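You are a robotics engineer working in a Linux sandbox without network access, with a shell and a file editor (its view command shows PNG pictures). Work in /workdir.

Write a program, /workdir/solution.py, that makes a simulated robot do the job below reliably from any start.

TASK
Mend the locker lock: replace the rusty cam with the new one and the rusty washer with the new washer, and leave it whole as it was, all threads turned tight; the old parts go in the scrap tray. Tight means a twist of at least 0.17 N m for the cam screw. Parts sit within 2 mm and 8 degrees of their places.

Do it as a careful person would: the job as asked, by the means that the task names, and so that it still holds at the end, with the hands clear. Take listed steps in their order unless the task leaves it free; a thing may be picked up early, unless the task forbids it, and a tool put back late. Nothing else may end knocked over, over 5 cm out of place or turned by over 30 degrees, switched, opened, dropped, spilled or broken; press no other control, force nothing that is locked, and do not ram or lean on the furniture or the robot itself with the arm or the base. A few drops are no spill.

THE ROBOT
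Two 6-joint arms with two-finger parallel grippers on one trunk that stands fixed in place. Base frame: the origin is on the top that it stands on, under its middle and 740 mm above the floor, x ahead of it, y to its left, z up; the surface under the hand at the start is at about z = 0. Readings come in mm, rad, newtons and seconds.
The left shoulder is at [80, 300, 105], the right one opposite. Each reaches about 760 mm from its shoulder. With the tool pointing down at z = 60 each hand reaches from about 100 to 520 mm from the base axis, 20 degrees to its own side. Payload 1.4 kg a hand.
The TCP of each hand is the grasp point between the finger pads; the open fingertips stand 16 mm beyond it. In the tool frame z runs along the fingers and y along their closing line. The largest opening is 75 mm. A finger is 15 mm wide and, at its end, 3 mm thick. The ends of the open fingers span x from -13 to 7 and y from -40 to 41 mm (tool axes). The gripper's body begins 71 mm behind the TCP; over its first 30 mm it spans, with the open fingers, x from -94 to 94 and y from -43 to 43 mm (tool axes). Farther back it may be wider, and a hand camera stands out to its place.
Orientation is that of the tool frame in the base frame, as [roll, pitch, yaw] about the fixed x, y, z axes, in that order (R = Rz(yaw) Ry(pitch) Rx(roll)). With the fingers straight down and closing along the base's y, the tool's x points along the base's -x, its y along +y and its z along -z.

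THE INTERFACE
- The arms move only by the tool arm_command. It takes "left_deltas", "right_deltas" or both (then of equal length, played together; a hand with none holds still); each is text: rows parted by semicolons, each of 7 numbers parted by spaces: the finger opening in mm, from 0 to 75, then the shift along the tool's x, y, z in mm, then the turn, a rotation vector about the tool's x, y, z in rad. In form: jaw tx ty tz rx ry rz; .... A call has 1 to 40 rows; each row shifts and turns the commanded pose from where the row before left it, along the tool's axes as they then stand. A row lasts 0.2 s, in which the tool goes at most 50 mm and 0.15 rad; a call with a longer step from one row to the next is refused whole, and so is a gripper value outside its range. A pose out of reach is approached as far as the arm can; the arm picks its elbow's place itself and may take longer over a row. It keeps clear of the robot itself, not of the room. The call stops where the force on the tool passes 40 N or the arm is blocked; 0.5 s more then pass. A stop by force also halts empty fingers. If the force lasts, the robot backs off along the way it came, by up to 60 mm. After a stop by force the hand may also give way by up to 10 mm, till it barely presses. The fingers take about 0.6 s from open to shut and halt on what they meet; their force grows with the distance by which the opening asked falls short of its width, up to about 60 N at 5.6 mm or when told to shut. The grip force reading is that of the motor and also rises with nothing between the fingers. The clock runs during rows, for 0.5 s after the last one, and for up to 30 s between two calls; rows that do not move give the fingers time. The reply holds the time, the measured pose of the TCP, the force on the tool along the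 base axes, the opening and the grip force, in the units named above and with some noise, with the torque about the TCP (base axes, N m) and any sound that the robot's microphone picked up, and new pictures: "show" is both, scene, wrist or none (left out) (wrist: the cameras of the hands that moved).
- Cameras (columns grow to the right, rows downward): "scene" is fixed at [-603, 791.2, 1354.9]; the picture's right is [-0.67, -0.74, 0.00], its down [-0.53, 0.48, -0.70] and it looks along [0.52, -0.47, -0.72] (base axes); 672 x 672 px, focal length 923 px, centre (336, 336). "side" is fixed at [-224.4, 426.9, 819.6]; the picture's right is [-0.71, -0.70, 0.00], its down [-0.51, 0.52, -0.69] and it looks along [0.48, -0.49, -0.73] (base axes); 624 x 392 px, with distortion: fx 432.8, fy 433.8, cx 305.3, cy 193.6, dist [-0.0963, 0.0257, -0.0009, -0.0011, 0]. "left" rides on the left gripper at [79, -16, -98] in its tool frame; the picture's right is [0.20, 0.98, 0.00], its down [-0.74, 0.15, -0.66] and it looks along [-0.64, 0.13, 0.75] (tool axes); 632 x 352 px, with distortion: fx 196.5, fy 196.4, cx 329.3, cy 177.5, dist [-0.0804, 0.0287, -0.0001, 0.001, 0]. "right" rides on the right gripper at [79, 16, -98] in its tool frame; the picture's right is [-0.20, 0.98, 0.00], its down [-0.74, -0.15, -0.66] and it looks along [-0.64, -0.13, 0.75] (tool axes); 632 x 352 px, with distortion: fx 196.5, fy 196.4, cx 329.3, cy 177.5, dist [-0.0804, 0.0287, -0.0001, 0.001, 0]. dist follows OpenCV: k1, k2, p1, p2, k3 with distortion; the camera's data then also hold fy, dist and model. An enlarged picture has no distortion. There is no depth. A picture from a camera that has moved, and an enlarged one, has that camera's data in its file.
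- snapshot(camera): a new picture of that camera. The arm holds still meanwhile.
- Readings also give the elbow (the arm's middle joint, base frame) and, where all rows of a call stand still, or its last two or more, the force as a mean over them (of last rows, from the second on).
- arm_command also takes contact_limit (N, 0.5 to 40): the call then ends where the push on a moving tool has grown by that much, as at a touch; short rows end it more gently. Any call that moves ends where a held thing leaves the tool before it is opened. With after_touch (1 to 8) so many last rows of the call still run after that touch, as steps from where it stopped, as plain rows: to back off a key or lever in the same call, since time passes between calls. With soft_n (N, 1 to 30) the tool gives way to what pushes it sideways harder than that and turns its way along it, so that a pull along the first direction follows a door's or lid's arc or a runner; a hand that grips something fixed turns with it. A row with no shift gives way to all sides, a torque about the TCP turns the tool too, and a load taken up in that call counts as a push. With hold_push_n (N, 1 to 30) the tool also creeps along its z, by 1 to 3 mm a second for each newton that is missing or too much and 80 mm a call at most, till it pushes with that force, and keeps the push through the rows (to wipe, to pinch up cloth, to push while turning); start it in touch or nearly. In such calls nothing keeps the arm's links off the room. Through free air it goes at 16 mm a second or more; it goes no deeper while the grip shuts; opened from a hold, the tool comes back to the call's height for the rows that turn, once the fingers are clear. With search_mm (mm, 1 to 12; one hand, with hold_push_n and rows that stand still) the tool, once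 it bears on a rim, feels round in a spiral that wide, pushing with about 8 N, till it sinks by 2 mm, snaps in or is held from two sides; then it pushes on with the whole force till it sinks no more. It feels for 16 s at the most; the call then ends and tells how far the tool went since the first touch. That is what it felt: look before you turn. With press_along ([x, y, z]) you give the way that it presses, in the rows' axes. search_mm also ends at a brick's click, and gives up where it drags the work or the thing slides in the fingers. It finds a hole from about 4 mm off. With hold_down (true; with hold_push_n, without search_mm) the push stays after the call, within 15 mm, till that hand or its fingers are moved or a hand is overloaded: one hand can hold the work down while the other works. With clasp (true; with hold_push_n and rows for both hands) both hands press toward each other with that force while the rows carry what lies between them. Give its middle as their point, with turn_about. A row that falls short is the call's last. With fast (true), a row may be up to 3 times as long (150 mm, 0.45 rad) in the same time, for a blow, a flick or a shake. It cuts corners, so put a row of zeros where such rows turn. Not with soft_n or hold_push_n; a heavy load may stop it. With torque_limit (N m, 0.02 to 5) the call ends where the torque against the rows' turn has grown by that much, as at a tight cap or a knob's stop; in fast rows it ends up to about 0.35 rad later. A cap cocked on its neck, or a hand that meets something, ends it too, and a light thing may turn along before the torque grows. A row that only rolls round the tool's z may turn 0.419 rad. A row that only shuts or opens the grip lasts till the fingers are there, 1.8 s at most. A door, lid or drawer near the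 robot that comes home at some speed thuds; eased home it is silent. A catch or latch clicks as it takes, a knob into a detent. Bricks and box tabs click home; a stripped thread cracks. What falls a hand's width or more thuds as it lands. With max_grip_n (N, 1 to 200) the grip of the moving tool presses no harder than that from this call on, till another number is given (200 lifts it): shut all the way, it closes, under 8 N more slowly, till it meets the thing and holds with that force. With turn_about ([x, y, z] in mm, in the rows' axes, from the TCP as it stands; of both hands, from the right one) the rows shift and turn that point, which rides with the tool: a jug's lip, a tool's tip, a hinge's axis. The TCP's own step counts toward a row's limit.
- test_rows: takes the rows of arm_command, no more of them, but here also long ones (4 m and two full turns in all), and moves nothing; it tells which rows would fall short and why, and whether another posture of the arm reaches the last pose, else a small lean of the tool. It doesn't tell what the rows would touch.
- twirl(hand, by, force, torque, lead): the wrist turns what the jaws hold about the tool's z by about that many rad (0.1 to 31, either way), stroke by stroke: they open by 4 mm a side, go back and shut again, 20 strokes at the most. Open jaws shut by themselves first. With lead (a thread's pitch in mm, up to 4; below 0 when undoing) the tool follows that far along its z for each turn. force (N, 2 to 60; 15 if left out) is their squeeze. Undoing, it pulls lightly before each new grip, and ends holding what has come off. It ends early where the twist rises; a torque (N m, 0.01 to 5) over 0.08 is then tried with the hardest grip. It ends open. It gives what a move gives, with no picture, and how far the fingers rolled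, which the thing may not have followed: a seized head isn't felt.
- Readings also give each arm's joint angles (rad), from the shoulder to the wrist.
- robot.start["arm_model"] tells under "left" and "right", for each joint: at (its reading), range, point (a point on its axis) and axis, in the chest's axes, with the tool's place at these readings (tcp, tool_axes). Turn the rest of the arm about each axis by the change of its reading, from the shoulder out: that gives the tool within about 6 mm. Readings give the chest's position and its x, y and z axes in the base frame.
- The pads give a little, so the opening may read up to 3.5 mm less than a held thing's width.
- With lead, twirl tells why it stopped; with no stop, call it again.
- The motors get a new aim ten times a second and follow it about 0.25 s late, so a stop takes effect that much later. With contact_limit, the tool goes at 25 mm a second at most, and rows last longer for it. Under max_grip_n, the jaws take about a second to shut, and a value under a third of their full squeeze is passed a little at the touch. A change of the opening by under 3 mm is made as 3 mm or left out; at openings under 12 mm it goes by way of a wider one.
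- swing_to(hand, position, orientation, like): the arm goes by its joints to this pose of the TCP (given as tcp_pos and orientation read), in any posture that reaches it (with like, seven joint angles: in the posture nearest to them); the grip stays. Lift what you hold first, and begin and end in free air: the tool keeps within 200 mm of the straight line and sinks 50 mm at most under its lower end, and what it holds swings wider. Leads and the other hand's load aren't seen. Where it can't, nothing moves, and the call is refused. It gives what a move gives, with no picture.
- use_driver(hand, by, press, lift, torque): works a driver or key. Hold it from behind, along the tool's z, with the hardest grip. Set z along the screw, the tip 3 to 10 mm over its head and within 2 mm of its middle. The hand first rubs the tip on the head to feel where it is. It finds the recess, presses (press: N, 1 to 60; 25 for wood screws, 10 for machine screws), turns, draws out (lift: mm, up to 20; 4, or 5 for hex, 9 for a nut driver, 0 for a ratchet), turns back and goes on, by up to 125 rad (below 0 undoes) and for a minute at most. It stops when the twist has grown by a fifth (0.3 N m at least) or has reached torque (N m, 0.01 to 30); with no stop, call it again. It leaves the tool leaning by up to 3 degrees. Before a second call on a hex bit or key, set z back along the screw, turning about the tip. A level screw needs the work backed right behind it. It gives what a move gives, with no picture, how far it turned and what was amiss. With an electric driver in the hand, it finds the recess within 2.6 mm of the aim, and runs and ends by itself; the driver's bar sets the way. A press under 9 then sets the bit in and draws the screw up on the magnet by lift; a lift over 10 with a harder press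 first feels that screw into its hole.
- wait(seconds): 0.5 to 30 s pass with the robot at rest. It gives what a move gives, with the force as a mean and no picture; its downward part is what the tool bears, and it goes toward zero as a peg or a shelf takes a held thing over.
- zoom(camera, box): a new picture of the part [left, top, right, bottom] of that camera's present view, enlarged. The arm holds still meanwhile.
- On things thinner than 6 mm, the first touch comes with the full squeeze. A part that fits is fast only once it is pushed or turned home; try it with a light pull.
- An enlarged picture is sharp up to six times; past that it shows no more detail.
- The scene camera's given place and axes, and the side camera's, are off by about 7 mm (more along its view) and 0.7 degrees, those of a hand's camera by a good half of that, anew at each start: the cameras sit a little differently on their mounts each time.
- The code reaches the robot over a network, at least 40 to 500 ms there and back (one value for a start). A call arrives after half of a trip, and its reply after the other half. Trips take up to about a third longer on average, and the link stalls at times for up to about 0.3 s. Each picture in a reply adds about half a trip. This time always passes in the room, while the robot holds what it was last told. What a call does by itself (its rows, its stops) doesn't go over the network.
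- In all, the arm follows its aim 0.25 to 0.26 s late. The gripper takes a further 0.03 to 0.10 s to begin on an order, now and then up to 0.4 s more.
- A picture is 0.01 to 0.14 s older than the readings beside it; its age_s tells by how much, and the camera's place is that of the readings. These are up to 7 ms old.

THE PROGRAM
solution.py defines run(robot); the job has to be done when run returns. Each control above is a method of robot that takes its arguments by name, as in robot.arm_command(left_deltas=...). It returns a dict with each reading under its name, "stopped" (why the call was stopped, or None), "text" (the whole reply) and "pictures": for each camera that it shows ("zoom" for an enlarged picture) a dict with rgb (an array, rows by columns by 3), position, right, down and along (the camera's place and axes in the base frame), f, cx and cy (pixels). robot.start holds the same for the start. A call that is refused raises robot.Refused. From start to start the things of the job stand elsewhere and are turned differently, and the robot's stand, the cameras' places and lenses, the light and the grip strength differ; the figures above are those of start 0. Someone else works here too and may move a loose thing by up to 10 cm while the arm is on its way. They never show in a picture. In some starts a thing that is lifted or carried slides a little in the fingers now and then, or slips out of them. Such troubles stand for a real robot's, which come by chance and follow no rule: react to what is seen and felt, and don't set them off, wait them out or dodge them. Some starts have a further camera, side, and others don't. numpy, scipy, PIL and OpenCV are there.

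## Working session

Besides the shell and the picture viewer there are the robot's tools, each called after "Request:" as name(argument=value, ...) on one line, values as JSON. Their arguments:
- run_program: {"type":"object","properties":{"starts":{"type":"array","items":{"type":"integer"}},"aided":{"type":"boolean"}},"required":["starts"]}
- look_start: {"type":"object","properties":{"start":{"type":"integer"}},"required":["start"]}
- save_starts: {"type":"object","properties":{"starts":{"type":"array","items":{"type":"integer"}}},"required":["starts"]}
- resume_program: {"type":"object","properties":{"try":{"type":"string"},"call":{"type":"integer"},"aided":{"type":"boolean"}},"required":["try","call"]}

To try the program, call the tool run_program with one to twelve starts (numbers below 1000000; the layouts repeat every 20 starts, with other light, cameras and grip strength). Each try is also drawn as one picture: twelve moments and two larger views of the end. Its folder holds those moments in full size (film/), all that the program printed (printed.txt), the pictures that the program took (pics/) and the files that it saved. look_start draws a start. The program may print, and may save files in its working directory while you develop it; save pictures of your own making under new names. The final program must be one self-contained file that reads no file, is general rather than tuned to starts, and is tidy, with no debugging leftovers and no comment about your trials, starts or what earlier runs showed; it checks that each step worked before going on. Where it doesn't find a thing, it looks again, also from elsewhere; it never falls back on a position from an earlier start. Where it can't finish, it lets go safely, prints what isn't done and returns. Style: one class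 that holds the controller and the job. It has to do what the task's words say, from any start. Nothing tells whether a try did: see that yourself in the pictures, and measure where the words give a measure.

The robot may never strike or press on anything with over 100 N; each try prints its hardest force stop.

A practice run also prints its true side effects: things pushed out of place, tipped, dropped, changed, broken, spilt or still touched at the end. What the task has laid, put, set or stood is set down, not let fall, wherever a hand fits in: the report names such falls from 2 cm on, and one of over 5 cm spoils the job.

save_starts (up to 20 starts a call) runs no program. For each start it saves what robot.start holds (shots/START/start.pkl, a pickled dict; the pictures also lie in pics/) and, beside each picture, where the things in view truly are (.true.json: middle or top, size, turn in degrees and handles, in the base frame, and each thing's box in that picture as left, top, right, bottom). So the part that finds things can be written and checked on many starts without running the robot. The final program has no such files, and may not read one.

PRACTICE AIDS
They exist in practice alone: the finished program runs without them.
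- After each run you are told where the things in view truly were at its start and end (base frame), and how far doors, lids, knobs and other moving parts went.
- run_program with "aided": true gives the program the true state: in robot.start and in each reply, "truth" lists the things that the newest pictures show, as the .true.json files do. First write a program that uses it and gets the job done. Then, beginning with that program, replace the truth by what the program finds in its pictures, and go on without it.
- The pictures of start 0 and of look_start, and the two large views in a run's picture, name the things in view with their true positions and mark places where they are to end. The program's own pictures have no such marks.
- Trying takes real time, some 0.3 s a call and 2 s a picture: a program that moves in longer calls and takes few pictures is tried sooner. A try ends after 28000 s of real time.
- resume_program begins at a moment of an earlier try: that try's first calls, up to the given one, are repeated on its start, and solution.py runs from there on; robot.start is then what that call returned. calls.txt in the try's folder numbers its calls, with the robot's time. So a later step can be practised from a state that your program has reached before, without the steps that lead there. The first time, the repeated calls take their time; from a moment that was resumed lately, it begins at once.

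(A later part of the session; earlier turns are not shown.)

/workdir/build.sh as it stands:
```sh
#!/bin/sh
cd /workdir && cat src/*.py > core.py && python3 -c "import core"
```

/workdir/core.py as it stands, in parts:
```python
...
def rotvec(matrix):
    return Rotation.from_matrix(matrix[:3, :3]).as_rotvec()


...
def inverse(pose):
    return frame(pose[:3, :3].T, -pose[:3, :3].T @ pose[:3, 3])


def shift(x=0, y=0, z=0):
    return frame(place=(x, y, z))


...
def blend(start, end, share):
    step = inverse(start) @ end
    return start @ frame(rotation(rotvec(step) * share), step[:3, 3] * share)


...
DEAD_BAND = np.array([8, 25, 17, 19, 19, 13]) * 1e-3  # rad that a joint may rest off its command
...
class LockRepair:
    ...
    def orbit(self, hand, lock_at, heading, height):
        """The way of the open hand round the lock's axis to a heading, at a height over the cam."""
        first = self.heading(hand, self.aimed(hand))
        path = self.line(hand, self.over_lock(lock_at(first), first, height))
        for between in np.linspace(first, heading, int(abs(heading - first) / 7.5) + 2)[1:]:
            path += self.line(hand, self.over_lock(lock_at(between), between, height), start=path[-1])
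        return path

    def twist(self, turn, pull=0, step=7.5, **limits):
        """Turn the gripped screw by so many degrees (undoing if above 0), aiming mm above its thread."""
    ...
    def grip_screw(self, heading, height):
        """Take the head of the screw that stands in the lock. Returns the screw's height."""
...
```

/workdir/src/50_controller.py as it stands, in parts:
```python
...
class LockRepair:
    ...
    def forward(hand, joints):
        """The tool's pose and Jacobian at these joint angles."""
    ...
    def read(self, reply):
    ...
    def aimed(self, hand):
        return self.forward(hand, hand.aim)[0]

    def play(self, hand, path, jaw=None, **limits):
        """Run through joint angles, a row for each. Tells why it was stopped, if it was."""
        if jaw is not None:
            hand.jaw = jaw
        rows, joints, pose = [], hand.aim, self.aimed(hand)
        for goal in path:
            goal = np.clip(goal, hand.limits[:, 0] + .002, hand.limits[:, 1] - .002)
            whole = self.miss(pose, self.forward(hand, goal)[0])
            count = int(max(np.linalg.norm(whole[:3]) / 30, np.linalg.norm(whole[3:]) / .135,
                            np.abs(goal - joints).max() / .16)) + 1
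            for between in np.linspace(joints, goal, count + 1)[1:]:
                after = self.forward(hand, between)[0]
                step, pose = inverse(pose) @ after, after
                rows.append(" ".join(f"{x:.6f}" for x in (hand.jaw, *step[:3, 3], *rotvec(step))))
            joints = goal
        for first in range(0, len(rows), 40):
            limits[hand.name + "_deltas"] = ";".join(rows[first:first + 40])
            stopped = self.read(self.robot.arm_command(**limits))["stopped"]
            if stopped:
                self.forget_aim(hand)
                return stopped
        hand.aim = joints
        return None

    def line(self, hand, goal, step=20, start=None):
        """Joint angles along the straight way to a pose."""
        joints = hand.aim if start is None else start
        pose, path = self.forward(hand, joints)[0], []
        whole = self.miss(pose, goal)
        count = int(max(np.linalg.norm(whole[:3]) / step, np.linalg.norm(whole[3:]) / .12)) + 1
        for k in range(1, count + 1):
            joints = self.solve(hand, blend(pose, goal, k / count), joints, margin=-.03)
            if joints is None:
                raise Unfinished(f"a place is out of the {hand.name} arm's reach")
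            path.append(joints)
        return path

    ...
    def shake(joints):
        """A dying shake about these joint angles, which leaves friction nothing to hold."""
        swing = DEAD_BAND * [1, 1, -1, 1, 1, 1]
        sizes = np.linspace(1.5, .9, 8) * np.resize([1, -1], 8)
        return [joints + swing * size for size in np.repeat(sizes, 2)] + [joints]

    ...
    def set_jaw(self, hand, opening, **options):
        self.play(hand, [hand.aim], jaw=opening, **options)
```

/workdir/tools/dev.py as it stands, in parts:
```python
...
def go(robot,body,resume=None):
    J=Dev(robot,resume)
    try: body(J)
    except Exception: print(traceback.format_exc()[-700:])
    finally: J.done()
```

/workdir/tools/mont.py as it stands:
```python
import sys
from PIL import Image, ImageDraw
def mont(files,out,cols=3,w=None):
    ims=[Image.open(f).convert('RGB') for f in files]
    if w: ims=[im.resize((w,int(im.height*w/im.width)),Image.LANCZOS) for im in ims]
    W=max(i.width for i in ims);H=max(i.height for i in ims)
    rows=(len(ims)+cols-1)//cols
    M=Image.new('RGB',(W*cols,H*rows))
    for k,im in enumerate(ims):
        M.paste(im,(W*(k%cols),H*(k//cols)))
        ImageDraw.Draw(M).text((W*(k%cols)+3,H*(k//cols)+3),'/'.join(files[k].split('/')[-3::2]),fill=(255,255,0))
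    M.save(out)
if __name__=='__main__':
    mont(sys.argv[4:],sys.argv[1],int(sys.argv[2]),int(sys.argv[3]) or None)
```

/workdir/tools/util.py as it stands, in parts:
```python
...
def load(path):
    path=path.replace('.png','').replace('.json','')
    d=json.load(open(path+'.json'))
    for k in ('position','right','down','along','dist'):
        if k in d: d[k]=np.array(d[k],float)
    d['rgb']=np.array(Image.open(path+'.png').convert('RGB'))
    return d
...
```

```bash
cd /workdir && ls runs/020_start5 runs/020_start5/pics | head -60; tail -n 70 runs/020_start5/log.txt
```

```text
runs/020_start5:
calls.txt
film
film.png
fits.pkl
log.txt
mapped.pkl
pics
printed.txt
ready.pkl
solution.py

runs/020_start5/pics:
000_left.json
000_left.png
000_right.json
000_right.png
000_scene.json
000_scene.png
000_side.json
000_side.png
002_zoom.json
002_zoom.png
003_zoom.json
003_zoom.png
004_zoom.json
004_zoom.png
005_zoom.json
005_zoom.png
007_zoom.json
007_zoom.png
008_zoom.json
008_zoom.png
012_zoom.json
012_zoom.png
013_zoom.json
013_zoom.png
014_zoom.json
014_zoom.png
017_zoom.json
017_zoom.png
019_zoom.json
019_zoom.png
022_zoom.json
022_zoom.png
024_zoom.json
024_zoom.png
027_zoom.json
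027_zoom.png
029_zoom.json
029_zoom.png
032_zoom.json
032_zoom.png
050_zoom.json
050_zoom.png
067_zoom.json
067_zoom.png
081_zoom.json
081_zoom.png
097_zoom.json
2   fit ? OK 0.84 1.00 [206.6  183.98 135.74] yaw 169.9 [ 0.  -1.3]
2 calibrate ['left'] ->  w 60.0 75.0 t 2.9
4   fit TRAY OK 0.82 0.96 [227.69 134.01  24.91] yaw 68.3 [1.9 0.9]
5   fit CAM OK 0.96 0.72 [166.   -37.49  25.25] yaw 116.1 [2.  0.9]
6   fit WASHER OK 0.87 0.69 [205.54  -1.45  14.06] yaw 18.9 [2.2 1.2]
7   fit BOARD OK 0.84 0.68 [198.94 -50.04  10.92] yaw 116.2 [1.9 1.1]
10   fit ? OK 0.83 1.00 [ 207.4  -184.18  136.95] yaw -169.7 [-1.3  0.4]
10 calibrate ['right'] ->  w 60.0 60.0 t 12.6
12   fit STACK OK 0.86 0.63 [ 303.21 -169.85   67.61] yaw 92.8 [-4.3 -2.8]
mark ready 12
14   fit STACK OK 0.87 0.62 [ 303.67 -169.27   62.39] yaw 92.9 [-3.4 -3.6]
16   fit STACK OK 0.89 0.65 [ 302.33 -172.61   64.49] yaw 92.4 [-3.8 -3.8]
18   fit STACK OK 0.93 0.59 [ 302.91 -175.47   61.78] yaw 92.4 [-4.1 -3.5]
20   fit STACK OK 0.87 0.60 [ 302.88 -178.86   60.55] yaw 92.1 [-4.5 -2.7]
22   fit STACK OK 0.94 0.59 [ 302.1  -181.49   62.27] yaw 92.1 [-4.7 -1.8]
24   fit STACK OK 0.92 0.53 [ 302.18 -181.75   64.99] yaw 92.0 [-4.6 -1. ]
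24 map_lock [] ->  w 60.0 49.9 t 36.5
mark mapped 24
26   fit STACK OK 0.89 0.48 [ 301.14 -181.6    64.52] yaw 92.4 [-4.6 -0.9]
26   fit SCREW OK 0.69 0.62 [ 301.09 -181.59   64.72] yaw 92.4 [-4.6 -0.9]
32   trim True 6 [  1.   -1.2 -11.7] -> [-0.1   0.37  0.36] [ 0.2 -1.6 -0.1]
33 grip_screw [np.float64(-76.85), 0] -> 0.19590609351313049 w 60.0 9.2 t 47.1
35 twist [210] ->  w 60.0 9.0 t 60.3
36 twist [-15] ->  w 60.0 9.0 t 61.8
40   fit STACK OK 0.90 0.47 [ 300.92 -182.32   64.93] yaw 92.3 [-4.6 -1.1]
40   fit SCREW OK 0.67 0.59 [ 300.84 -182.26   65.59] yaw 92.3 [-4.6 -1.1]
45   trim True 5 [-4.1 -6.1 -7.9] -> [-0.57 -0.06  0.23] [ 1.  -2.3 -0.6]
46 grip_screw [np.float64(-76.85), np.float64(0.74)] -> 0.6579642690365759 w 60.0 9.0 t 82.5
48 twist [210] ->  w 60.0 9.2 t 95.7
49 twist [-15] ->  w 60.0 9.2 t 97.1
53   fit STACK OK 0.90 0.47 [ 300.43 -182.52   65.29] yaw 92.3 [-4.7 -1. ]
53   fit SCREW OK 0.67 0.59 [ 300.34 -182.54   66.36] yaw 92.3 [-4.7 -1. ]
55   trim True 2 [-4.3 -5.1 -6.1] -> [ 0.3 -0.5  0.3] [ 0.2 -1.4 -0.2]
56 grip_screw [np.float64(-76.85), np.float64(1.2)] -> 1.0748992985078658 w 60.0 9.0 t 114.2
58 twist [210] ->  w 60.0 9.2 t 127.4
59 twist [-15] ->  w 60.0 9.2 t 128.9
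63   fit STACK OK 0.89 0.45 [ 300.82 -182.51   65.1 ] yaw 92.2 [-4.8 -0.9]
63   fit SCREW OK 0.70 0.61 [ 300.85 -182.45   66.7 ] yaw 92.2 [-4.8 -0.9]
68   trim True 5 [ 0.2 -4.5 -5.6] -> [-0.01 -0.2  -0.36] [-0.9  1.1 -0.2]
69 grip_screw [np.float64(-76.85), np.float64(1.62)] -> 1.5870279655007025 w 60.0 9.0 t 149.6
71 twist [210] ->  w 60.0 9.0 t 162.9
72 twist [-15] ->  w 60.0 9.0 t 164.4
76   fit STACK OK 0.85 0.43 [ 300.93 -182.3    64.88] yaw 92.2 [-4.9 -1. ]
76   fit SCREW OK 0.75 0.61 [ 300.87 -182.27   67.  ] yaw 92.2 [-4.9 -1. ]
81   trim True 5 [ 0.7 -5.3 -5.2] -> [ 1.17 -0.65  0.14] [-0.1  0.   0.1]
82 grip_screw [np.float64(-76.85), np.float64(2.13)] -> 2.1188517344575786 w 60.0 9.4 t 185.6
84 twist [210] ->  w 60.0 9.0 t 198.8
85 twist [-15] ->  w 60.0 9.0 t 200.3
89   fit STACK OK 0.85 0.43 [ 301.07 -182.09   65.09] yaw 92.3 [-4.9 -1. ]
89   fit SCREW OK 0.73 0.61 [ 300.82 -182.05   67.75] yaw 92.3 [-4.9 -1. ]
101   trim False 12 [ 1.5 -4.6 -4. ] -> [1.11 0.77 1.18] [-2.   3.5  0.9]
105   fit STACK OK 0.90 0.45 [ 299.1  -180.81   64.83] yaw 93.5 [-4.4 -0.8]
105   fit SCREW OK 0.74 0.62 [ 299.1  -180.83   67.16] yaw 93.5 [-4.4 -0.8]
117   trim False 12 [ 0.7  1.5 -4.3] -> [2.55 1.07 2.82] [-2.1  3.4  0.8]
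121   fit STACK OK 0.89 0.43 [ 299.66 -180.84   64.87] yaw 92.5 [-4. -1.]
121   fit SCREW OK 0.72 0.61 [ 299.1  -180.91   68.08] yaw 92.5 [-4. -1.]
133   trim False 12 [ 1.1  0.2 -4. ] -> [3.19 0.31 2.23] [-2.7  4.9  1.1]
137   fit STACK OK 0.76 0.44 [ 299.1  -181.4    64.09] yaw 92.9 [-5.8 -1.1]
137   fit SCREW OK 0.73 0.62 [ 299.22 -181.38   66.58] yaw 92.9 [-5.8 -1.1]
149   trim False 12 [ 1.4 -0.3 -6.1] -> [3.14 0.43 2.19] [-1.8  3.9  0.7]
```

```bash
cd /workdir && grep -v "fit " runs/020_start3/log.txt | head -90; tail -n 12 runs/020_start3/log.txt
```

```text
2 calibrate ['left'] ->  w 60.1 74.9 t 2.6
10 calibrate ['right'] ->  w 60.1 60.1 t 11.4
mark ready 18
30 map_lock [] ->  w 60.1 50.0 t 38.7
mark mapped 30
37   trim True 5 [-0.3  2.5 -4.9] -> [-0.3   0.32  0.36] [ 1.3 -1.7 -0.2]
38 grip_screw [np.float64(-57.29), 0] -> 0.21648648542921478 w 60.1 9.0 t 47.2
40 twist [210] ->  w 60.1 9.0 t 60.4
41 twist [-15] ->  w 60.1 9.0 t 61.7
48   trim True 3 [ 2.4 -0.1  0.2] -> [-0.79  1.   -0.15] [ 1.1 -1.5 -0.2]
49 grip_screw [np.float64(-57.29), np.float64(0.76)] -> 0.6407320737336946 w 60.1 9.0 t 79.7
51 twist [210] ->  w 60.1 9.0 t 93.0
52 twist [-15] ->  w 60.1 9.0 t 94.3
63   trim True 7 [ 1.7  1.8 -1.8] -> [ 0.32  0.29 -0.28] [ 1.3 -1.1 -0.2]
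64 grip_screw [np.float64(-57.29), np.float64(1.18)] -> 1.1319962388136346 w 60.1 9.4 t 116.8
66 twist [210] ->  w 60.1 9.4 t 129.8
67 twist [-15] ->  w 60.1 9.4 t 131.2
72   trim True 1 [ 1.4  0.5 -1.7] -> [ 0.43 -0.06  0.19] [ 1.3 -1.6 -0.7]
73 grip_screw [np.float64(-57.29), np.float64(1.67)] -> 1.6966248624546623 w 60.1 9.0 t 146.7
75 twist [210] ->  w 60.1 9.0 t 159.8
76 twist [-15] ->  w 60.1 9.0 t 161.1
82   trim True 2 [ 2.   0.2 -2.1] -> [-0.81 -0.31 -0.21] [ 1.4 -1.1 -0.3]
83 grip_screw [np.float64(-57.29), np.float64(2.24)] -> 2.252370081747017 w 60.1 9.0 t 177.7
85 twist [210] ->  w 60.1 9.0 t 190.8
86 twist [-15] ->  w 60.1 9.0 t 192.2
92   trim True 2 [-0.2 -0.5 -0.7] -> [0.29 0.09 0.48] [ 1.5 -2.  -0.3]
93 grip_screw [np.float64(-57.29), np.float64(2.79)] -> 2.8047820420243355 w 60.1 9.4 t 209.1
95 twist [210] ->  w 60.1 9.0 t 222.2
96 twist [-15] ->  w 60.1 9.0 t 223.6
109   trim True 9 [-0.6  2.  -1.4] -> [-0.93  0.22  0.  ] [ 0.8 -1.9 -0.4]
110 grip_screw [np.float64(-57.29), np.float64(3.35)] -> 3.281250731829175 w 60.1 9.0 t 248.3
112 twist [210] ->  w 60.1 9.0 t 261.5
113 twist [-15] ->  w 60.1 9.0 t 262.9
122   trim True 5 [-0.6  1.2 -3.7] -> [-0.85  0.52  0.39] [ 1.6 -2.2 -0.3]
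123 grip_screw [np.float64(-57.29), np.float64(3.82)] -> 3.7883708191839958 w 60.1 9.0 t 282.8
125 twist [210] ->  w 60.1 9.0 t 296.0
126 twist [-15] ->  w 60.1 9.0 t 297.4
142   trim False 12 [-0.8  1.5 -2. ] -> [-0.47  2.    1.14] [ 1.4 -2.5 -0.1]
143 grip_screw [np.float64(-57.29), np.float64(4.33)] -> 4.505999213693443 w 60.1 9.4 t 325.6
145 twist [210] ->  w 60.1 9.4 t 338.7
146 twist [-15] ->  w 60.1 9.4 t 340.1
162   trim False 12 [-3.2  3.  -3.6] -> [-3.01  2.6  -0.44] [ 1.  -3.  -0.1]
163 grip_screw [np.float64(-57.29), np.float64(5.05)] -> 4.9621300334451774 w 60.1 8.6 t 368.4
165 twist [210] ->  w 60.1 9.0 t 381.6
166 twist [-15] ->  w 60.1 9.0 t 383.1
182   trim False 12 [-2.7  1.8 -3.7] -> [-2.23  2.92  0.38] [ 0.4 -3.  -0.1]
183 grip_screw [np.float64(-57.29), np.float64(5.5)] -> 5.6076471823064225 w 60.1 9.0 t 411.6
185 twist [210] ->  w 60.1 9.0 t 424.6
186 twist [-15] ->  w 60.1 9.0 t 426.0
202   trim False 12 [-4.   2.4 -3.9] -> [-3.47  4.02  0.86] [ 0.5 -3.   0. ]
203 grip_screw [np.float64(-57.29), np.float64(6.15)] -> 6.035397089649528 w 60.1 9.4 t 454.6
205 twist [210] ->  w 60.1 9.4 t 467.9
mark out 205
170   fit STACK OK 0.93 0.53 [300.92 -32.74  62.47] yaw 94.9 [-2.6 -0.3]
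170   fit SCREW OK 0.75 0.62 [300.61 -32.69  68.07] yaw 94.9 [-2.6 -0.3]
182   trim False 12 [-2.7  1.8 -3.7] -> [-2.23  2.92  0.38] [ 0.4 -3.  -0.1]
183 grip_screw [np.float64(-57.29), np.float64(5.5)] -> 5.6076471823064225 w 60.1 9.0 t 411.6
185 twist [210] ->  w 60.1 9.0 t 424.6
186 twist [-15] ->  w 60.1 9.0 t 426.0
190   fit STACK OK 0.94 0.52 [300.67 -32.7   62.42] yaw 94.9 [-2.6 -0.4]
190   fit SCREW OK 0.76 0.62 [300.37 -32.69  68.45] yaw 94.9 [-2.6 -0.4]
202   trim False 12 [-4.   2.4 -3.9] -> [-3.47  4.02  0.86] [ 0.5 -3.   0. ]
203 grip_screw [np.float64(-57.29), np.float64(6.15)] -> 6.035397089649528 w 60.1 9.4 t 454.6
205 twist [210] ->  w 60.1 9.4 t 467.9
mark out 205
```

```bash
cd /workdir && cat > /tmp/n.py <<'E'
import pickle,sys,numpy as np
sys.path[:0]=['/workdir','/workdir/tools']
np.set_printoptions(precision=1,suppress=True,linewidth=200)
F,N=pickle.load(open(sys.argv[1]+'/fits.pkl','rb'))
for h,s,d,b,l in N[int(sys.argv[2]):int(sys.argv[3])]: print(s*1e3,'=>',d*1e3,' b',b[0]*1e3,b[1]*1e3)
E
python3 /tmp/n.py runs/020_start5 0 48; ls runs/020_start5/pics | tail; cat runs/020_start5/calls.txt | sed -n 85,104p | cut -c1-200
```

```text
[  9.1  26.2  16.7 -18.7  23.3  26. ] => [  4.1  31.7  17.7 -11.5  18.   15. ]  b [10. 30. 20. 19. 18. 12.] [10. 22. 20. 19. 18. 12.]
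[ 0.  -3.1 -1.8 -8.8 -1.   3.7] => [ -1.5 -11.1  -2.5  -5.5  -1.9   0.5]  b [10. 30. 20. 19. 18. 12.] [10. 22. 20. 19. 18. 12.]
[ 3.2  4.5  3.6 -6.4  3.7  4.2] => [ 0.3  7.2  4.8 -2.   0.3 -1.7]  b [10.  27.  19.7 19.  17.5 12. ] [10.  22.  20.  19.  18.  13.6]
[ 0.  -3.   0.  -6.1 -1.3  3. ] => [-3.6 -7.7 -1.9 -2.6 -2.3  0.5]  b [10.  27.  19.7 21.  17.5 12. ] [11.4 20.6 19.4 19.  19.7 15.6]
[ 4.2  3.3  2.9 -4.6  2.3  2.6] => [ 3.1  6.7  2.1 -3.7  1.8  1. ]  b [10.  24.6 19.7 22.8 17.  12. ] [11.4 20.6 19.4 19.  19.7 16.8]
[ 0.  -2.   0.   0.  -1.4  1.3] => [-1.6 -2.1  1.6 -1.6 -1.9  0.4]  b [10.  24.6 19.7 23.2 17.  12. ] [12.  18.9 19.8 19.  20.  17.7]
[-4.1 13.  12.6 11.1 20.7 11.1] => [-2.6 28.3  8.7  8.9 21.2 19.2]  b [10.  24.6 19.7 23.2 16.8 12. ] [12.  18.9 19.8 19.  20.  18.1]
[-5.  -7.8 -2.   8.  -3.4 -1.6] => [-5.6 -7.3 -0.8  1.  -0.7 -1.6]  b [10.7 24.6 19.7 23.2 16.8 12. ] [12.  18.9 19.8 19.  20.  18.1]
[ 0.  -2.   0.   6.  -3.1  0. ] => [-0.7 -0.4  0.4  0.   0.   0.3]  b [10.5 24.9 20.2 23.2 18.1 12. ] [12.  18.9 19.8 19.  20.  18.1]
[ 0.  -1.8  0.   5.7 -4.1  0. ] => [-0.3 -0.5  0.1  0.4 -0.  -0.3]  b [10.5 25.7 20.2 23.2 19.7 12. ] [12.  18.9 19.8 21.  20.  18.1]
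[ 0.  -1.3  0.   5.2 -4.5  0. ] => [-0.1  0.2 -0.5  4.1 -4.2  0.1]  b [10.5 26.3 20.2 23.2 21.7 12. ] [12.  18.9 19.8 23.  20.  18.1]
[-2.7  9.2  9.9 13.2 17.4 10.6] => [-2.9  9.9 22.1  8.4 13.7 18. ]  b [10.5 27.1 20.2 23.2 21.8 12. ] [12.  18.9 19.8 23.6 20.  18.1]
[-3.7 -8.2 -4.1  1.4  0.   4. ] => [ -0.8 -12.3   0.7  -2.3   1.3  10.2]  b [10.4 27.1 20.2 23.2 21.8 12. ] [12.  18.9 19.8 23.6 20.  18.1]
[-4.  10.1  8.1 -1.3 19.9 17.2] => [-9.1  1.8 28.6 -8.  14.2 17.9]  b [11.8 27.1 22.2 23.2 21.8 12. ] [12.  18.9 19.8 25.4 20.  15.1]
[-0.7 -6.3 -5.1 -9.2  0.   7.3] => [ -3.4 -26.4   3.6 -17.4  -1.2   7.8]  b [ 9.3 27.1 22.2 20.2 21.8 12. ] [12.  18.9 19.8 25.4 20.  15.1]
[ 4.5  6.8  3.6 -4.8  4.3  2.1] => [  3.5   0.8  22.2 -12.9   1.6   2.3]  b [ 7.9 24.1 24.2 20.2 21.8 12. ] [12.  18.9 19.8 25.4 20.  14.9]
[-2.  -6.  -5.6 -5.8 -2.5  0. ] => [ -3.  -13.9  -0.9 -13.5  -5.3  -0.3]  b [ 7.9 24.1 24.2 17.2 21.8 12. ] [12.5 20.9 16.8 25.4 21.3 14.8]
[ 0.   3.2  0.   1.9  1.8 -3.7] => [ 0.3  2.7 -0.6  1.   0.9 -8.9]  b [ 7.4 21.1 26.2 14.2 20.4 12. ] [12.5 20.9 16.8 25.4 21.3 14.8]
[-6.6  9.2  7.4 -1.5 21.  13.6] => [-4.9  7.5 25.1 -6.1 12.8 16.1]  b [ 7.4 21.1 26.2 14.2 20.4  9.4] [12.5 21.2 16.8 25.8 21.8 14.8]
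[-7.7 -8.2 -6.1 -8.3  2.2  3.7] => [ -3.1 -15.6  -1.3 -11.2   0.3   9. ]  b [ 8.3 21.1 26.2 11.9 20.4  9.4] [12.5 21.2 13.8 25.8 21.8 14.8]
[-2.1  1.7  0.  -2.6  6.  -3.8] => [ 0.3  0.3  2.5 -0.5  4.   2. ]  b [10.3 21.1 28.2 11.9 20.4  9.4] [12.5 21.2 13.8 25.8 22.7 12.1]
[-2.2 -1.1  0.  -4.5  2.3 -4.1] => [  0.9  -5.2   7.4 -11.    2.5  -1.3]  b [11.5 21.1 28.2 12.9 20.4 11.4] [12.5 21.9 13.8 25.8 23.7 12.1]
[-3.  -3.2  0.  -1.6  0.  -3.1] => [-0.5 -7.   4.1 -2.2 -1.7 -0.4]  b [13.1 19.  28.2  9.9 20.4 12.8] [12.5 21.9 13.8 25.8 23.6 12.1]
[-6.4  7.2  5.5 -3.3 18.6 13.4] => [ -8.3  -0.1  30.9 -13.5  10.4  17.9]  b [14.3 17.1 28.2  9.6 20.4 14.2] [12.5 21.9 13.8 25.8 23.6 12.1]
[-4.2 -9.5 -7.5 -8.5  0.   3.2] => [ -5.7 -24.7   5.4 -11.8  -0.    2.5]  b [13.4 17.1 28.2  7.6 20.4 14.2] [12.5 23.9 10.8 25.8 23.6 12.1]
[  2.5   1.6   0.  -10.    1.9   4.9] => [  2.2  -0.   14.9 -14.9   0.5   6.1]  b [12.7 17.1 30.2  7.6 20.4 14.2] [12.5 23.9 10.8 25.8 23.6 12.4]
[-1.8 -6.6 -6.  -5.2 -2.2 -3.3] => [ -3.6 -18.6   9.3  -9.2  -8.   -1.6]  b [12.7 17.1 30.2  7.6 20.4 14.2] [12.7 24.7 10.8 25.8 24.3 11.8]
[ 0.   0.  -3.1 -8.5  3.1  0. ] => [ -2.6   0.2  10.9 -13.1  -0.2  -2.5]  b [11.8 14.1 32.   7.6 17.5 15.1] [12.7 24.7 10.8 25.8 24.3 11.8]
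[ 0.  -6.7 -6.6 -3.8 -0.9  0. ] => [  1.7 -14.6   8.   -7.7  -3.9   2.4]  b [11.8 14.1 32.   7.6 17.5 15.1] [12.7 24.7 10.8 25.8 26.  11.8]
[-1.6 -2.3 -4.7 -6.4  3.2  0. ] => [ -0.1  -8.2   4.6 -15.2   4.2  -0.3]  b [11.8 12.  32.   7.6 16.  15.1] [12.7 24.7 10.8 25.8 26.  11.8]
[ 0.   0.  -3.7  1.8  1.3 -1.5] => [ 0.8 -0.   1.9  2.2  1.8  0.4]  b [12.5 12.  32.   7.6 16.  15.1] [12.7 24.7 10.8 25.8 25.5 11.8]
[ 0.  -1.9 -4.  -1.7  0.7  0. ] => [-1.5 -1.7  0.6 -5.9 -0.8 -1.3]  b [12.5 12.  32.   7.6 16.  16. ] [12.7 24.7 10.8 25.6 25.2 11.8]
[ 0.   0.  -4.2  3.1 -0.9 -1.9] => [ 0.2 -1.2  4.5 -1.4 -1.5 -2.7]  b [12.5 12.1 32.   7.6 16.  16. ] [12.7 24.7 10.8 25.6 25.9 11.8]
[ 0.  -3.2 -4.4  0.   0.8  1.9] => [ 2.4 -6.9  5.7 -0.9 -0.2  4.5]  b [12.5 12.1 32.   7.6 15.7 15.6] [12.7 24.7 10.8 27.6 25.9 11.8]
[-1.9 -2.  -4.8 -3.7  1.8  2.5] => [-4.  -6.3  3.5 -8.2  1.2  3.1]  b [12.5 12.  32.   7.6 15.7 15.6] [12.7 24.7 10.8 27.6 26.5 10.5]
[  9.3  11.5   5.  -10.7   7.7   7. ] => [  9.7   4.9  24.4 -14.1   4.6   6.1]  b [11.4 12.  32.   7.6 15.7 15.6] [12.7 24.7 10.8 27.6 26.8 10.2]
[-2.8 -6.4 -7.  -8.4  0.   0. ] => [-0.2 -6.6 -0.3 -9.   2.1 -0.3]  b [11.4 12.  32.   7.6 15.7 15.6] [12.7 24.7  8.  27.6 28.3 10.6]
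[ 0.  -3.  -4.1 -2.7  1.8  1. ] => [-0.8 -2.   6.8 -6.7  0.3  1.2]  b [12.7 12.  32.   7.6 15.7 15.6] [12.7 24.7  8.  27.6 28.3 10.6]
[ 0.  -5.8 -5.8 -1.4  0.   0. ] => [  0.9 -10.    1.1  -5.2  -1.1  -0.9]  b [12.7 12.5 32.   7.6 15.7 15.6] [12.7 24.7  8.  27.6 28.8 10.5]
[ 0.   0.  -3.2  0.   2.7  2.3] => [ 0.8 -0.7  1.2 -0.3  3.4  3.4]  b [12.7 12.  32.   7.6 15.7 15.6] [12.7 24.7  8.  27.6 28.8 10.5]
[ 0.   0.  -3.8  0.   0.   0.9] => [-2.3 -0.2  2.1  2.1 -0.3 -0.3]  b [12.7 12.  32.   7.6 15.7 15.6] [12.7 24.7  8.  27.6 28.5 10. ]
[ 0.   0.  -5.2 -3.1 -2.6 -1.6] => [-1.  -1.3  5.4 -5.3 -3.5 -4.6]  b [12.7 12.  32.   7.6 15.7 15.6] [12.7 24.7  8.  27.6 28.5 10.6]
[ 0.  -3.8 -5.3 -3.4 -0.8  2.7] => [ 2.4 -4.3  6.2 -8.2 -3.4  1.9]  b [12.7 12.  32.   7.6 15.3 14.1] [12.7 24.7  8.  27.6 28.5 10.6]
[-4.  -4.8 -5.9 -1.4  0.   0. ] => [-4.5 -4.8  4.4 -6.6  0.3 -1.4]  b [12.7 12.  32.   7.6 13.9 14.1] [12.7 24.7  8.  27.6 28.5 11. ]
[ 0.  -4.5 -5.7  0.  -1.   0. ] => [ -2.7 -10.1   1.2  -0.2  -0.5  -0.5]  b [12.4 12.  32.   7.6 13.9 14.1] [12.7 24.7  8.  27.6 28.5 11. ]
[ 2.9  0.  -1.8 -4.3  0.   4.2] => [ 3.5 -0.6  7.6 -3.1  0.5  5.4]  b [12.4 12.  32.   7.6 14.2 14.1] [12.7 24.7  8.  27.6 28.5 11. ]
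[ 0.  -3.  -5.8 -5.   0.   1. ] => [-1.7 -5.6  6.6 -9.1 -0.6 -1.5]  b [12.4 12.  32.   8.2 14.2 14.1] [12.4 24.7  8.  27.6 28.5 10.4]
[ 4.5 10.8  4.3 -9.5  8.3  3.5] => [  2.    9.3  22.6 -10.3   7.7   1. ]  b [12.4 12.  32.   7.6 14.2 14.1] [12.4 24.7  8.  27.6 28.5 11.6]
097_zoom.json
097_zoom.png
113_zoom.json
113_zoom.png
130_zoom.json
130_zoom.png
148_zoom.json
148_zoom.png
166_zoom.json
166_zoom.png
85 200.3 s arm_command
86 201.1 s arm_command
87 209.9 s arm_command
88 213.1 s arm_command
89 213.3 s zoom
90 214.9 s arm_command
91 216.2 s arm_command
92 217.4 s arm_command
93 218.8 s arm_command
94 220.2 s arm_command
95 221.4 s arm_command
96 222.6 s arm_command
97 224.0 s arm_command
98 225.2 s arm_command
99 226.5 s arm_command
100 227.7 s arm_command
101 228.9 s arm_command
102 230.0 s arm_command
103 231.0 s arm_command
104 232.0 s arm_command
```

```bash
cd /workdir && python3 tools/mont.py pics/a.png 3 500 $(ls runs/020_start5/pics/*zoom.png | tail -n 6)
```

```text
(no output)
```

View /workdir/pics/a.png

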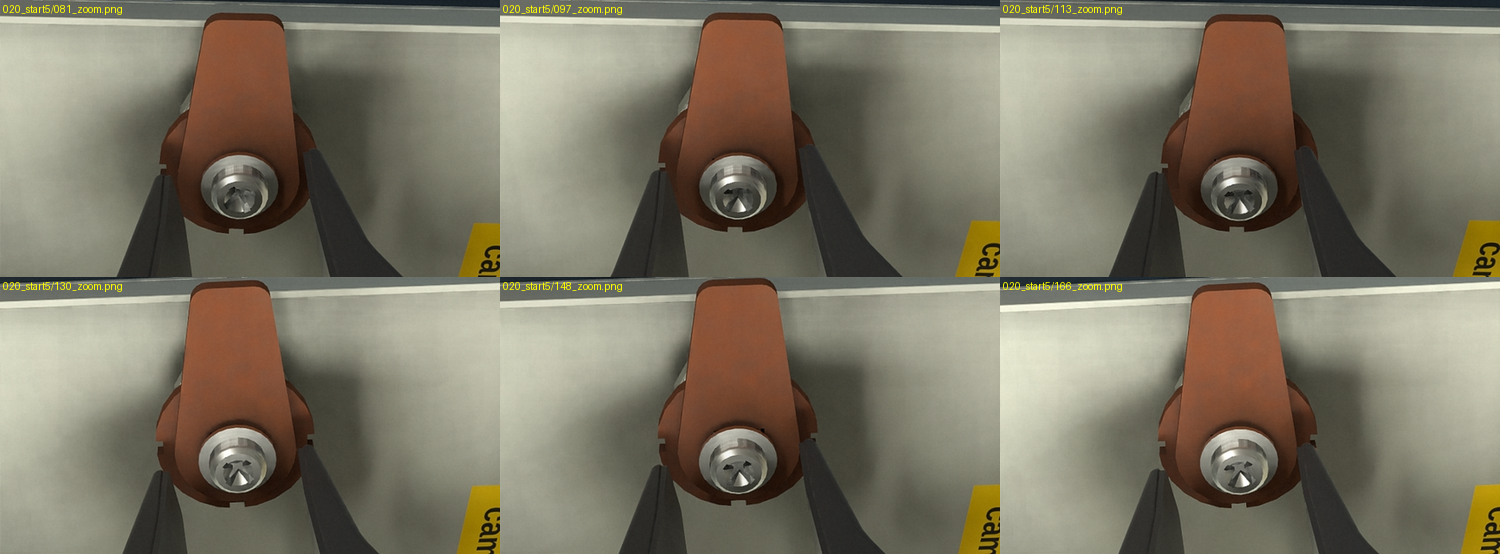

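```bash
cd /workdir && cat > solution.py <<'E'
import sys; sys.path.insert(0,'/workdir/tools')
from dev import *
def off(J,tag):
    h=J.right;q=h.aim.copy();m=[]
    for s in (1,-1):
        J.play(h,[q+s*DEAD_BAND*2.2*[1,-1,1,1,1,1]]*3+[q]);m.append(h.joints-q)
    print(tag,J.robot.n,(m[0]+m[1])*500,(m[0]-m[1])*500)
def body(J):
    h=J.right;lo,hi=min(J.ring),max(J.ring)
    J.play(h,J.orbit(h,J.lock_at,lo,45),jaw=24);off(J,'start')
    p=J.aimed(h)
    def sw():
        r=J.read(J.robot.swing_to(hand='right',position=list(p[:3,3]),orientation=list(Rotation.from_matrix(p[:3,:3]).as_euler('xyz')),like=list(np.insert(h.aim,2,0))));return r
    t=J.robot.last['time_s'];r=sw();print(r['time_s']-t);off(J,'swing')
    for k in range(3):
        J.play(h,J.orbit(h,J.lock_at,hi,45));J.play(h,J.orbit(h,J.lock_at,lo,45))
    off(J,'3 orbits')
    for k in range(3):
        J.set_jaw(h,0,max_grip_n=200);J.set_jaw(h,24)
    off(J,'3 jaws')
    for k in range(2):
        ht=J.grip_screw(lo,0);J.set_jaw(h,24);J.play(h,J.orbit(h,J.lock_at,lo,45));off(J,'grip')
    ht=J.grip_screw(lo,0);J.twist(210,pull=14);J.set_jaw(h,24);J.play(h,J.orbit(h,J.lock_at,lo,45));off(J,'twist14')
    ht=J.grip_screw(lo,.6);J.twist(210,pull=5);J.set_jaw(h,24);J.play(h,J.orbit(h,J.lock_at,lo,45));off(J,'twist5')
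    sw();off(J,'swing')
def run(robot): go(robot,body,'/workdir/runs/020_start5/mapped.pkl')
E
```

```text
(no output)
```

Request:
resume_program(try="020_start5", call=24, aided=true)

```text
start 5: the program ran to its end; ended at 248 s after 86 calls; force stops 0; side effects: none; picture: runs/021_start5/film.png
truly, at the start (base frame, mm): new washer middle [218.0, 0.0, 10.0], turned 21.0 degrees; new cam middle [175.0, -29.0, 18.0], turned -62.0 degrees; cam screw middle [300.0, -190.0, 57.0], turned -90.0 degrees; rusty cam middle [300.0, -179.0, 58.0], turned -90.0 degrees; rusty washer middle [300.0, -190.0, 55.0], turned -90.0 degrees; scrap tray top [235.0, 135.0, 4.0], turned -110.0 degrees; leaflet middle [578.0, -308.0, 133.0], turned -103.0 degrees; red scrap tray middle [235.0, 135.0, 15.0], turned -110.0 degrees; cross screwdriver middle [371.0, -60.0, 15.0], turned -81.0 degrees; spares board middle [213.0, -48.0, 10.0], turned -62.0 degrees
truly, at the end (base frame, mm): new washer middle [218.0, 0.0, 10.0], turned 21.0 degrees; new cam middle [175.0, -29.0, 18.0], turned -62.0 degrees; cam screw middle [300.0, -190.0, 59.0], turned -44.0 degrees; rusty cam middle [300.0, -179.0, 59.0], turned -90.0 degrees; rusty washer middle [300.0, -190.0, 56.0], turned -90.0 degrees; scrap tray top [235.0, 135.0, 4.0], turned -110.0 degrees; cross screwdriver middle [371.0, -60.0, 15.0], turned -81.0 degrees; spares board middle [213.0, -48.0, 10.0], turned -62.0 degrees; leaflet middle [578.0, -308.0, 133.0], turned -103.0 degrees; red scrap tray middle [235.0, 135.0, 15.0], turned -110.0 degrees
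start 27 [-4.42  4.11  2.85  1.36 -0.89 -8.48] [ -0.4  -13.71  16.48  10.04  14.36   6.58]
0.7999999999999972
swing 30 [-2.99 -3.1   8.84  4.79 -0.63 -1.45] [  3.62 -13.12  13.2   16.12  18.6   13.85]
3 orbits 44 [ 6.05 10.64 -5.11  4.48  0.65 -6.06] [  4.53 -21.68  20.37  14.89  18.06  10.3 ]
3 jaws 52 [ 2.12 11.99 -3.39 -2.18 -0.99 -9.82] [  3.13 -13.06  16.2   13.88  18.51  10.79]
grip 67 [ -1.94   8.53  -0.93   0.79  -0.2  -11.94] [  1.78 -17.18  19.31  15.8   17.23   7.58]
grip 77 [ 3.37  9.58 -3.39 -1.31  0.25 -9.28] [  1.34 -22.1   20.36  14.1   15.43   6.71]
twist14 89 [ -0.49   5.97   4.1   -4.76  -2.38 -16.45] [  3.19 -20.27  20.34  11.77  17.79   9.86]
twist5 107 [ -4.5   15.12   2.65  -8.92  -0.76 -19.57] [  1.41 -18.58  20.66  10.23  17.71   9.17]
swing 110 [-3.36  7.44 -2.03  0.59 -0.52 -4.96] [  4.39 -22.76  21.97  10.44  19.07  13.49]
```

```bash
cd /workdir && cat > solution.py <<'E'
import sys; sys.path.insert(0,'/workdir/tools')
from dev import *
def off(J,tag):
    h=J.right;q=h.aim.copy();m=[]
    for s in (1,-1):
        J.play(h,[q+s*(x-q) for x in J.shake(q)]);m.append(h.joints-q)
    print(tag,J.robot.n,((m[0]+m[1])*500).round(1),((m[0]-m[1])*500).round(1))
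def body(J):
    h=J.right;lo,hi=min(J.ring),max(J.ring)
    J.play(h,J.orbit(h,J.lock_at,lo,45),jaw=24);off(J,'start')
    p=J.aimed(h);q0=h.aim.copy()
    def sw():
        J.read(J.robot.swing_to(hand='right',position=list(p[:3,3]),orientation=list(Rotation.from_matrix(p[:3,:3]).as_euler('xyz')),like=list(np.insert(h.aim,2,0))));off(J,'swing')
    sw();off(J,'again')
    for k in range(10):
        J.play(h,[q0+.02,q0+.02,q0])
    off(J,'10 kicks');sw()
    for k in range(3):
        J.play(h,J.orbit(h,J.lock_at,hi,45));J.play(h,[q0])
    off(J,'3 orbits asym');sw()
    for k in range(3):
        J.play(h,J.orbit(h,J.lock_at,lo,12));J.play(h,[q0])
    off(J,'3 downs');sw()
    for k in range(2):
        ht=J.grip_screw(lo,0);J.play(h,J.line(h,shift(z=14)@h.pose));J.set_jaw(h,24);J.play(h,J.orbit(h,J.lock_at,lo,45));
    off(J,'2 pulls');sw()
    for k in range(2):
        ht=J.grip_screw(lo,.6*k);J.twist(210,pull=14);J.twist(-15,pull=8);J.set_jaw(h,24);J.play(h,J.orbit(h,J.lock_at,lo,45))
    off(J,'2 twists')
    sw()
def run(robot): go(robot,body,'/workdir/runs/020_start5/mapped.pkl')
E
```

```text
(no output)
```

Request:
resume_program(try="020_start5", call=24)

```text
start 5: the program ran to its end; ended at 106 s after 26 calls; force stops 0; side effects: none; picture: runs/022_start5/film.png
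truly, at the start (base frame, mm): new washer middle [218.0, 0.0, 10.0], turned 21.0 degrees; new cam middle [175.0, -29.0, 18.0], turned -62.0 degrees; cam screw middle [300.0, -190.0, 57.0], turned -90.0 degrees; rusty cam middle [300.0, -179.0, 58.0], turned -90.0 degrees; rusty washer middle [300.0, -190.0, 55.0], turned -90.0 degrees; scrap tray top [235.0, 135.0, 4.0], turned -110.0 degrees; leaflet middle [578.0, -308.0, 133.0], turned -103.0 degrees; red scrap tray middle [235.0, 135.0, 15.0], turned -110.0 degrees; cross screwdriver middle [371.0, -60.0, 15.0], turned -81.0 degrees; spares board middle [213.0, -48.0, 10.0], turned -62.0 degrees
truly, at the end (base frame, mm): new washer middle [218.0, 0.0, 10.0], turned 21.0 degrees; new cam middle [175.0, -29.0, 18.0], turned -62.0 degrees; cam screw middle [300.0, -190.0, 57.0], turned -90.0 degrees; rusty cam middle [300.0, -179.0, 58.0], turned -90.0 degrees; rusty washer middle [300.0, -190.0, 55.0], turned -90.0 degrees; scrap tray top [235.0, 135.0, 4.0], turned -110.0 degrees; cross screwdriver middle [371.0, -60.0, 15.0], turned -81.0 degrees; spares board middle [213.0, -48.0, 10.0], turned -62.0 degrees; leaflet middle [578.0, -308.0, 133.0], turned -103.0 degrees; red scrap tray middle [235.0, 135.0, 15.0], turned -110.0 degrees
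start 27 [-1.4  4.2  2.3  0.7 -0.1 -6.7] [ 1.  -0.5  2.4 -1.9  0.1  1. ]
swing 30 [ 1.3  0.9  3.1  0.4  0.5 -1. ] [-1.   0.2 -0.4  0.1 -1.1 -0.9]
again 32 [ 0.7 -0.4  4.3 -0.6  0.1 -0.6] [-0.4 -2.3  0.1 -0.9 -1.3 -0.3]
10 kicks 44 [-0.5  3.8  6.9 -2.4  1.2 -1.8] [-1.1 -0.3  1.5 -2.3 -1.  -1. ]
swing 47 [ 1.2  2.9  4.2 -0.7  1.9 -0.3] [ 0.2 -1.   0.2  0.8  0.5  0.2]
v.py", line 63, in go
    try: body(J)
         ~~~~^^^
  File "solution.py", line 19, in body
    J.play(h,J.orbit(h,J.lock_at,hi,45));J.play(h,[q0])
                                         ~~~~~~^^^^^^^^
  File "/workdir/core.py", line 482, in play
    stopped = self.read(self.robot.arm_command(**limits))["stopped"]
                        ~~~~~~~~~~~~~~~~~~~~~~^^^^^^^^^^
  File "/workdir/tools/dev.py", line 12, in call
    r=f(**kw);s.n+=1
           ~~~~~~~~~~~~^^
Refused: row 1 steps farther than a row can; nothing moved
```

```bash
cd /workdir && python3 - <<'E'
p='src/50_controller.py';s=open(p).read()
old=s[s.index("        rows, joints, pose = [], hand.aim"):s.index("        for first in range(0, len(rows), 40):")]
new='''        rows, joints = [], hand.aim
        for goal in np.clip(path, hand.limits[:, 0] + .002, hand.limits[:, 1] - .002):
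            rows += [" ".join(f"{x:.6f}" for x in (hand.jaw, *step[:3, 3], *rotvec(step)))
                     for step in self.steps(hand, joints, goal)]
            joints = goal
'''
s=s.replace(old,new)
s=s.replace('''    def play(self, hand, path''','''    def steps(self, hand, start, end):
        """The fewest even steps of the tool between two sets of joint angles that each fit a row."""
        count = int(np.abs(end - start).max() / .145) + 1
        while True:
            poses = [self.forward(hand, joints)[0] for joints in np.linspace(start, end, count + 1)]
            steps = [inverse(a) @ b for a, b in zip(poses, poses[1:])]
            if all(np.linalg.norm(s[:3, 3]) < 30 and np.linalg.norm(rotvec(s)) < .145 for s in steps):
                return steps
            count += 1

    def play(self, hand, path''')
s=s.replace("np.linalg.norm(whole[3:]) / .12)) + 1","np.linalg.norm(whole[3:]) / .14)) + 1")
open(p,'w').write(s)
E
./build.sh
```

```text
(no output)
```

Request:
resume_program(try="020_start5", call=24)

```text
start 5: the program ran to its end; ended at 271 s after 95 calls; force stops 0; side effects: none; picture: runs/023_start5/film.png
truly, at the start (base frame, mm): new washer middle [218.0, 0.0, 10.0], turned 21.0 degrees; new cam middle [175.0, -29.0, 18.0], turned -62.0 degrees; cam screw middle [300.0, -190.0, 57.0], turned -90.0 degrees; rusty cam middle [300.0, -179.0, 58.0], turned -90.0 degrees; rusty washer middle [300.0, -190.0, 55.0], turned -90.0 degrees; scrap tray top [235.0, 135.0, 4.0], turned -110.0 degrees; leaflet middle [578.0, -308.0, 133.0], turned -103.0 degrees; red scrap tray middle [235.0, 135.0, 15.0], turned -110.0 degrees; cross screwdriver middle [371.0, -60.0, 15.0], turned -81.0 degrees; spares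 board middle [213.0, -48.0, 10.0], turned -62.0 degrees
truly, at the end (base frame, mm): new washer middle [218.0, 0.0, 10.0], turned 21.0 degrees; new cam middle [175.0, -29.0, 18.0], turned -62.0 degrees; cam screw middle [300.0, -190.0, 58.0], turned -76.0 degrees; rusty cam middle [300.0, -179.0, 59.0], turned -90.0 degrees; rusty washer middle [300.0, -190.0, 56.0], turned -90.0 degrees; scrap tray top [235.0, 135.0, 4.0], turned -110.0 degrees; cross screwdriver middle [371.0, -60.0, 15.0], turned -81.0 degrees; spares board middle [213.0, -48.0, 10.0], turned -62.0 degrees; leaflet middle [578.0, -308.0, 133.0], turned -103.0 degrees; red scrap tray middle [235.0, 135.0, 15.0], turned -110.0 degrees
start 27 [-0.8  2.8  1.8  2.1 -0.4 -4. ] [-0.5 -0.1  3.  -2.3  0.4 -0.6]
swing 30 [0.1 3.1 2.  1.7 0.  1.3] [-0.4  0.  -1.9  1.4  0.5  0. ]
again 32 [1.9 1.5 2.9 0.5 0.6 0.6] [ 0.8 -0.8 -0.8 -0.7  1.2  0.7]
10 kicks 44 [-1.3  5.2  4.1 -0.5  0.2 -1.6] [ 0.8 -0.9 -0.4 -1.1  1.1 -0.3]
swing 47 [ 0.6  2.2  4.7 -1.2 -0.6 -0.7] [-0.3 -2.1 -1.2  1.8  0.1 -0.4]
3 orbits asym 55 [ 0.9  2.1  7.2 -4.8  2.8  2.9] [-0.9 -3.2  2.1 -1.  -2.  -2.2]
swing 58 [ 0.   1.5  2.7  2.1 -0.  -0.3] [-1.   0.8  1.4 -2.2  0.3 -2. ]
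3 downs 66 [-0.3  2.5  0.   1.3  0.2  0.4] [ 0.4  2.2 -1.1  0.4  0.4 -0.6]
swing 69 [-1.6  3.8  0.7  2.7 -0.2 -1.3] [ 0.   1.7 -0.1 -0.6  0.3 -1.5]
2 pulls 89 [1.7 0.8 4.2 0.3 1.7 2.3] [ 1.1 -1.7 -1.7  0.4  0.3  1. ]
swing 92 [ 0.2  3.1 -0.   1.7  1.  -1.2] [-1.1  0.9  1.5 -1.  -1.5  1. ]
2 twists 116 [-1.3  1.8  1.5  4.   0.8 -1.1] [ 2.5 -0.2 -1.4  0.7  0.6  1. ]
swing 119 [-0.6  2.2  3.2 -0.1 -0.5 -0.9] [-0.9 -0.6 -1.8  1.4 -0.1 -1.9]
```

```bash
cd /workdir && cat > solution.py <<'E'
import sys; sys.path.insert(0,'/workdir/tools')
from dev import *
def body(J):
    h=J.right;lo,hi=min(J.ring),max(J.ring)
    J.play(h,J.orbit(h,J.lock_at,(lo+hi)/2,55),jaw=24)
    def meas():
        m=[];q=h.aim
        for s in (1,-1):
            J.play(h,[q+s*(x-q) for x in J.shake(q)]);m.append(h.pose)
        return blend(*m,.5)
    def sw(p):
        J.read(J.robot.swing_to(hand='right',position=list(p[:3,3]),orientation=list(Rotation.from_matrix(p[:3,:3]).as_euler('xyz')),like=list(np.insert(h.aim,2,0))))
    p=J.aimed(h)
    for a,b in (('0.04 0 0 0 0 0.0004',None),('0.3 0 0 0 0 0.0024','-0.26 0 0 0 0 -0.0016'),('0.3 0 0 0 0 0.0024','-0.3 0 0 0 0 -0.0024'),('0 0 0 0 0 0.06','0 0 0 0 0 -0.06')):
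        sw(p);m0=meas()
        for k in range(3):
            J.robot.arm_command(right_deltas=';'.join(['24 '+a]*(40 if b is None else 20)+([] if b is None else ['24 '+b]*20)))
        d=inverse(m0)@meas();print(a,b,d[:3,3],rotvec(d)*1e3)
    print(J.robot.last['text'][:600])
def run(robot): go(robot,body,'/workdir/runs/020_start5/mapped.pkl')
E
```

```text
(no output)
```

Request:
resume_program(try="020_start5", call=24)

```text
start 5: the program ran to its end; ended at 213 s after 33 calls; force stops 0; side effects: none; picture: runs/024_start5/film.png
truly, at the start (base frame, mm): new washer middle [218.0, 0.0, 10.0], turned 21.0 degrees; new cam middle [175.0, -29.0, 18.0], turned -62.0 degrees; cam screw middle [300.0, -190.0, 57.0], turned -90.0 degrees; rusty cam middle [300.0, -179.0, 58.0], turned -90.0 degrees; rusty washer middle [300.0, -190.0, 55.0], turned -90.0 degrees; scrap tray top [235.0, 135.0, 4.0], turned -110.0 degrees; leaflet middle [578.0, -308.0, 133.0], turned -103.0 degrees; red scrap tray middle [235.0, 135.0, 15.0], turned -110.0 degrees; cross screwdriver middle [371.0, -60.0, 15.0], turned -81.0 degrees; spares board middle [213.0, -48.0, 10.0], turned -62.0 degrees
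truly, at the end (base frame, mm): new washer middle [218.0, 0.0, 10.0], turned 21.0 degrees; new cam middle [175.0, -29.0, 18.0], turned -62.0 degrees; cam screw middle [300.0, -190.0, 57.0], turned -90.0 degrees; rusty cam middle [300.0, -179.0, 58.0], turned -90.0 degrees; rusty washer middle [300.0, -190.0, 55.0], turned -90.0 degrees; scrap tray top [235.0, 135.0, 4.0], turned -110.0 degrees; cross screwdriver middle [371.0, -60.0, 15.0], turned -81.0 degrees; spares board middle [213.0, -48.0, 10.0], turned -62.0 degrees; leaflet middle [578.0, -308.0, 133.0], turned -103.0 degrees; red scrap tray middle [235.0, 135.0, 15.0], turned -110.0 degrees
0.04 0 0 0 0 0.0004 None [-0.2   0.53 -0.33] [-0.51 -1.73 40.84]
0.3 0 0 0 0 0.0024 -0.26 0 0 0 0 -0.0016 [-0.61  0.88 -0.25] [-1.63  0.66 51.32]
0.3 0 0 0 0 0.0024 -0.3 0 0 0 0 -0.0024 [0.62 0.12 0.7 ] [0.13 0.49 1.5 ]
0 0 0 0 0 0.06 0 0 0 0 0 -0.06 [1.24 0.37 0.14] [ 0.87  2.01 -1.49]
time_s: 213.0
left_tcp_pos: [360.3, 399.6, 132.8]
left_orientation: [-3.137, -0.005, -2.878]
left_wrist_force: [-0.7, -0.4, 0.0]
left_ft_torque: [-0.03, 0.01, 0.04]
left_gripper_width: 60.0
left_grasp_force: 0.0
left_joint angles: [-0.316, 0.349, 0.0, 1.384, 1.414, 1.566, -0.054]
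left_elbow: [165.1, 333.9, 353.0]
right_tcp_pos: [297.0, -182.0, 130.1]
right_orientation: [3.14, 0.086, -2.651]
right_wrist_force: [0.3, -0.3, -0.2]
right_ft_torque: [-0.01, 0.02, -0.01]
right_gripper_width: 23.9
right_grasp_force: 0.0
right_joint angles: [0.464, 0.061, 0.0, 1.731, 1.265, 1.566, -0.028]
right_elbow:
```

```bash
cd /workdir && python3 - <<'E'
s=open('solution.py').read()
a=s.index("    for a,b in ((");b=s.index("\n",a)
s=s[:a]+"    for a,b in (('0.06 0 0.06 0 0 0',None),('0 0 0 0.00026 0 0',None),('0 0 0 0.00027 0.0001 0.00008',None),('0 0.14 0 0 0 0.00097',None)):"+s[b:]
s=s.replace("    print(J.robot.last['text'][:600])\n","")
open('solution.py','w').write(s)
E
```

```text
(no output)
```

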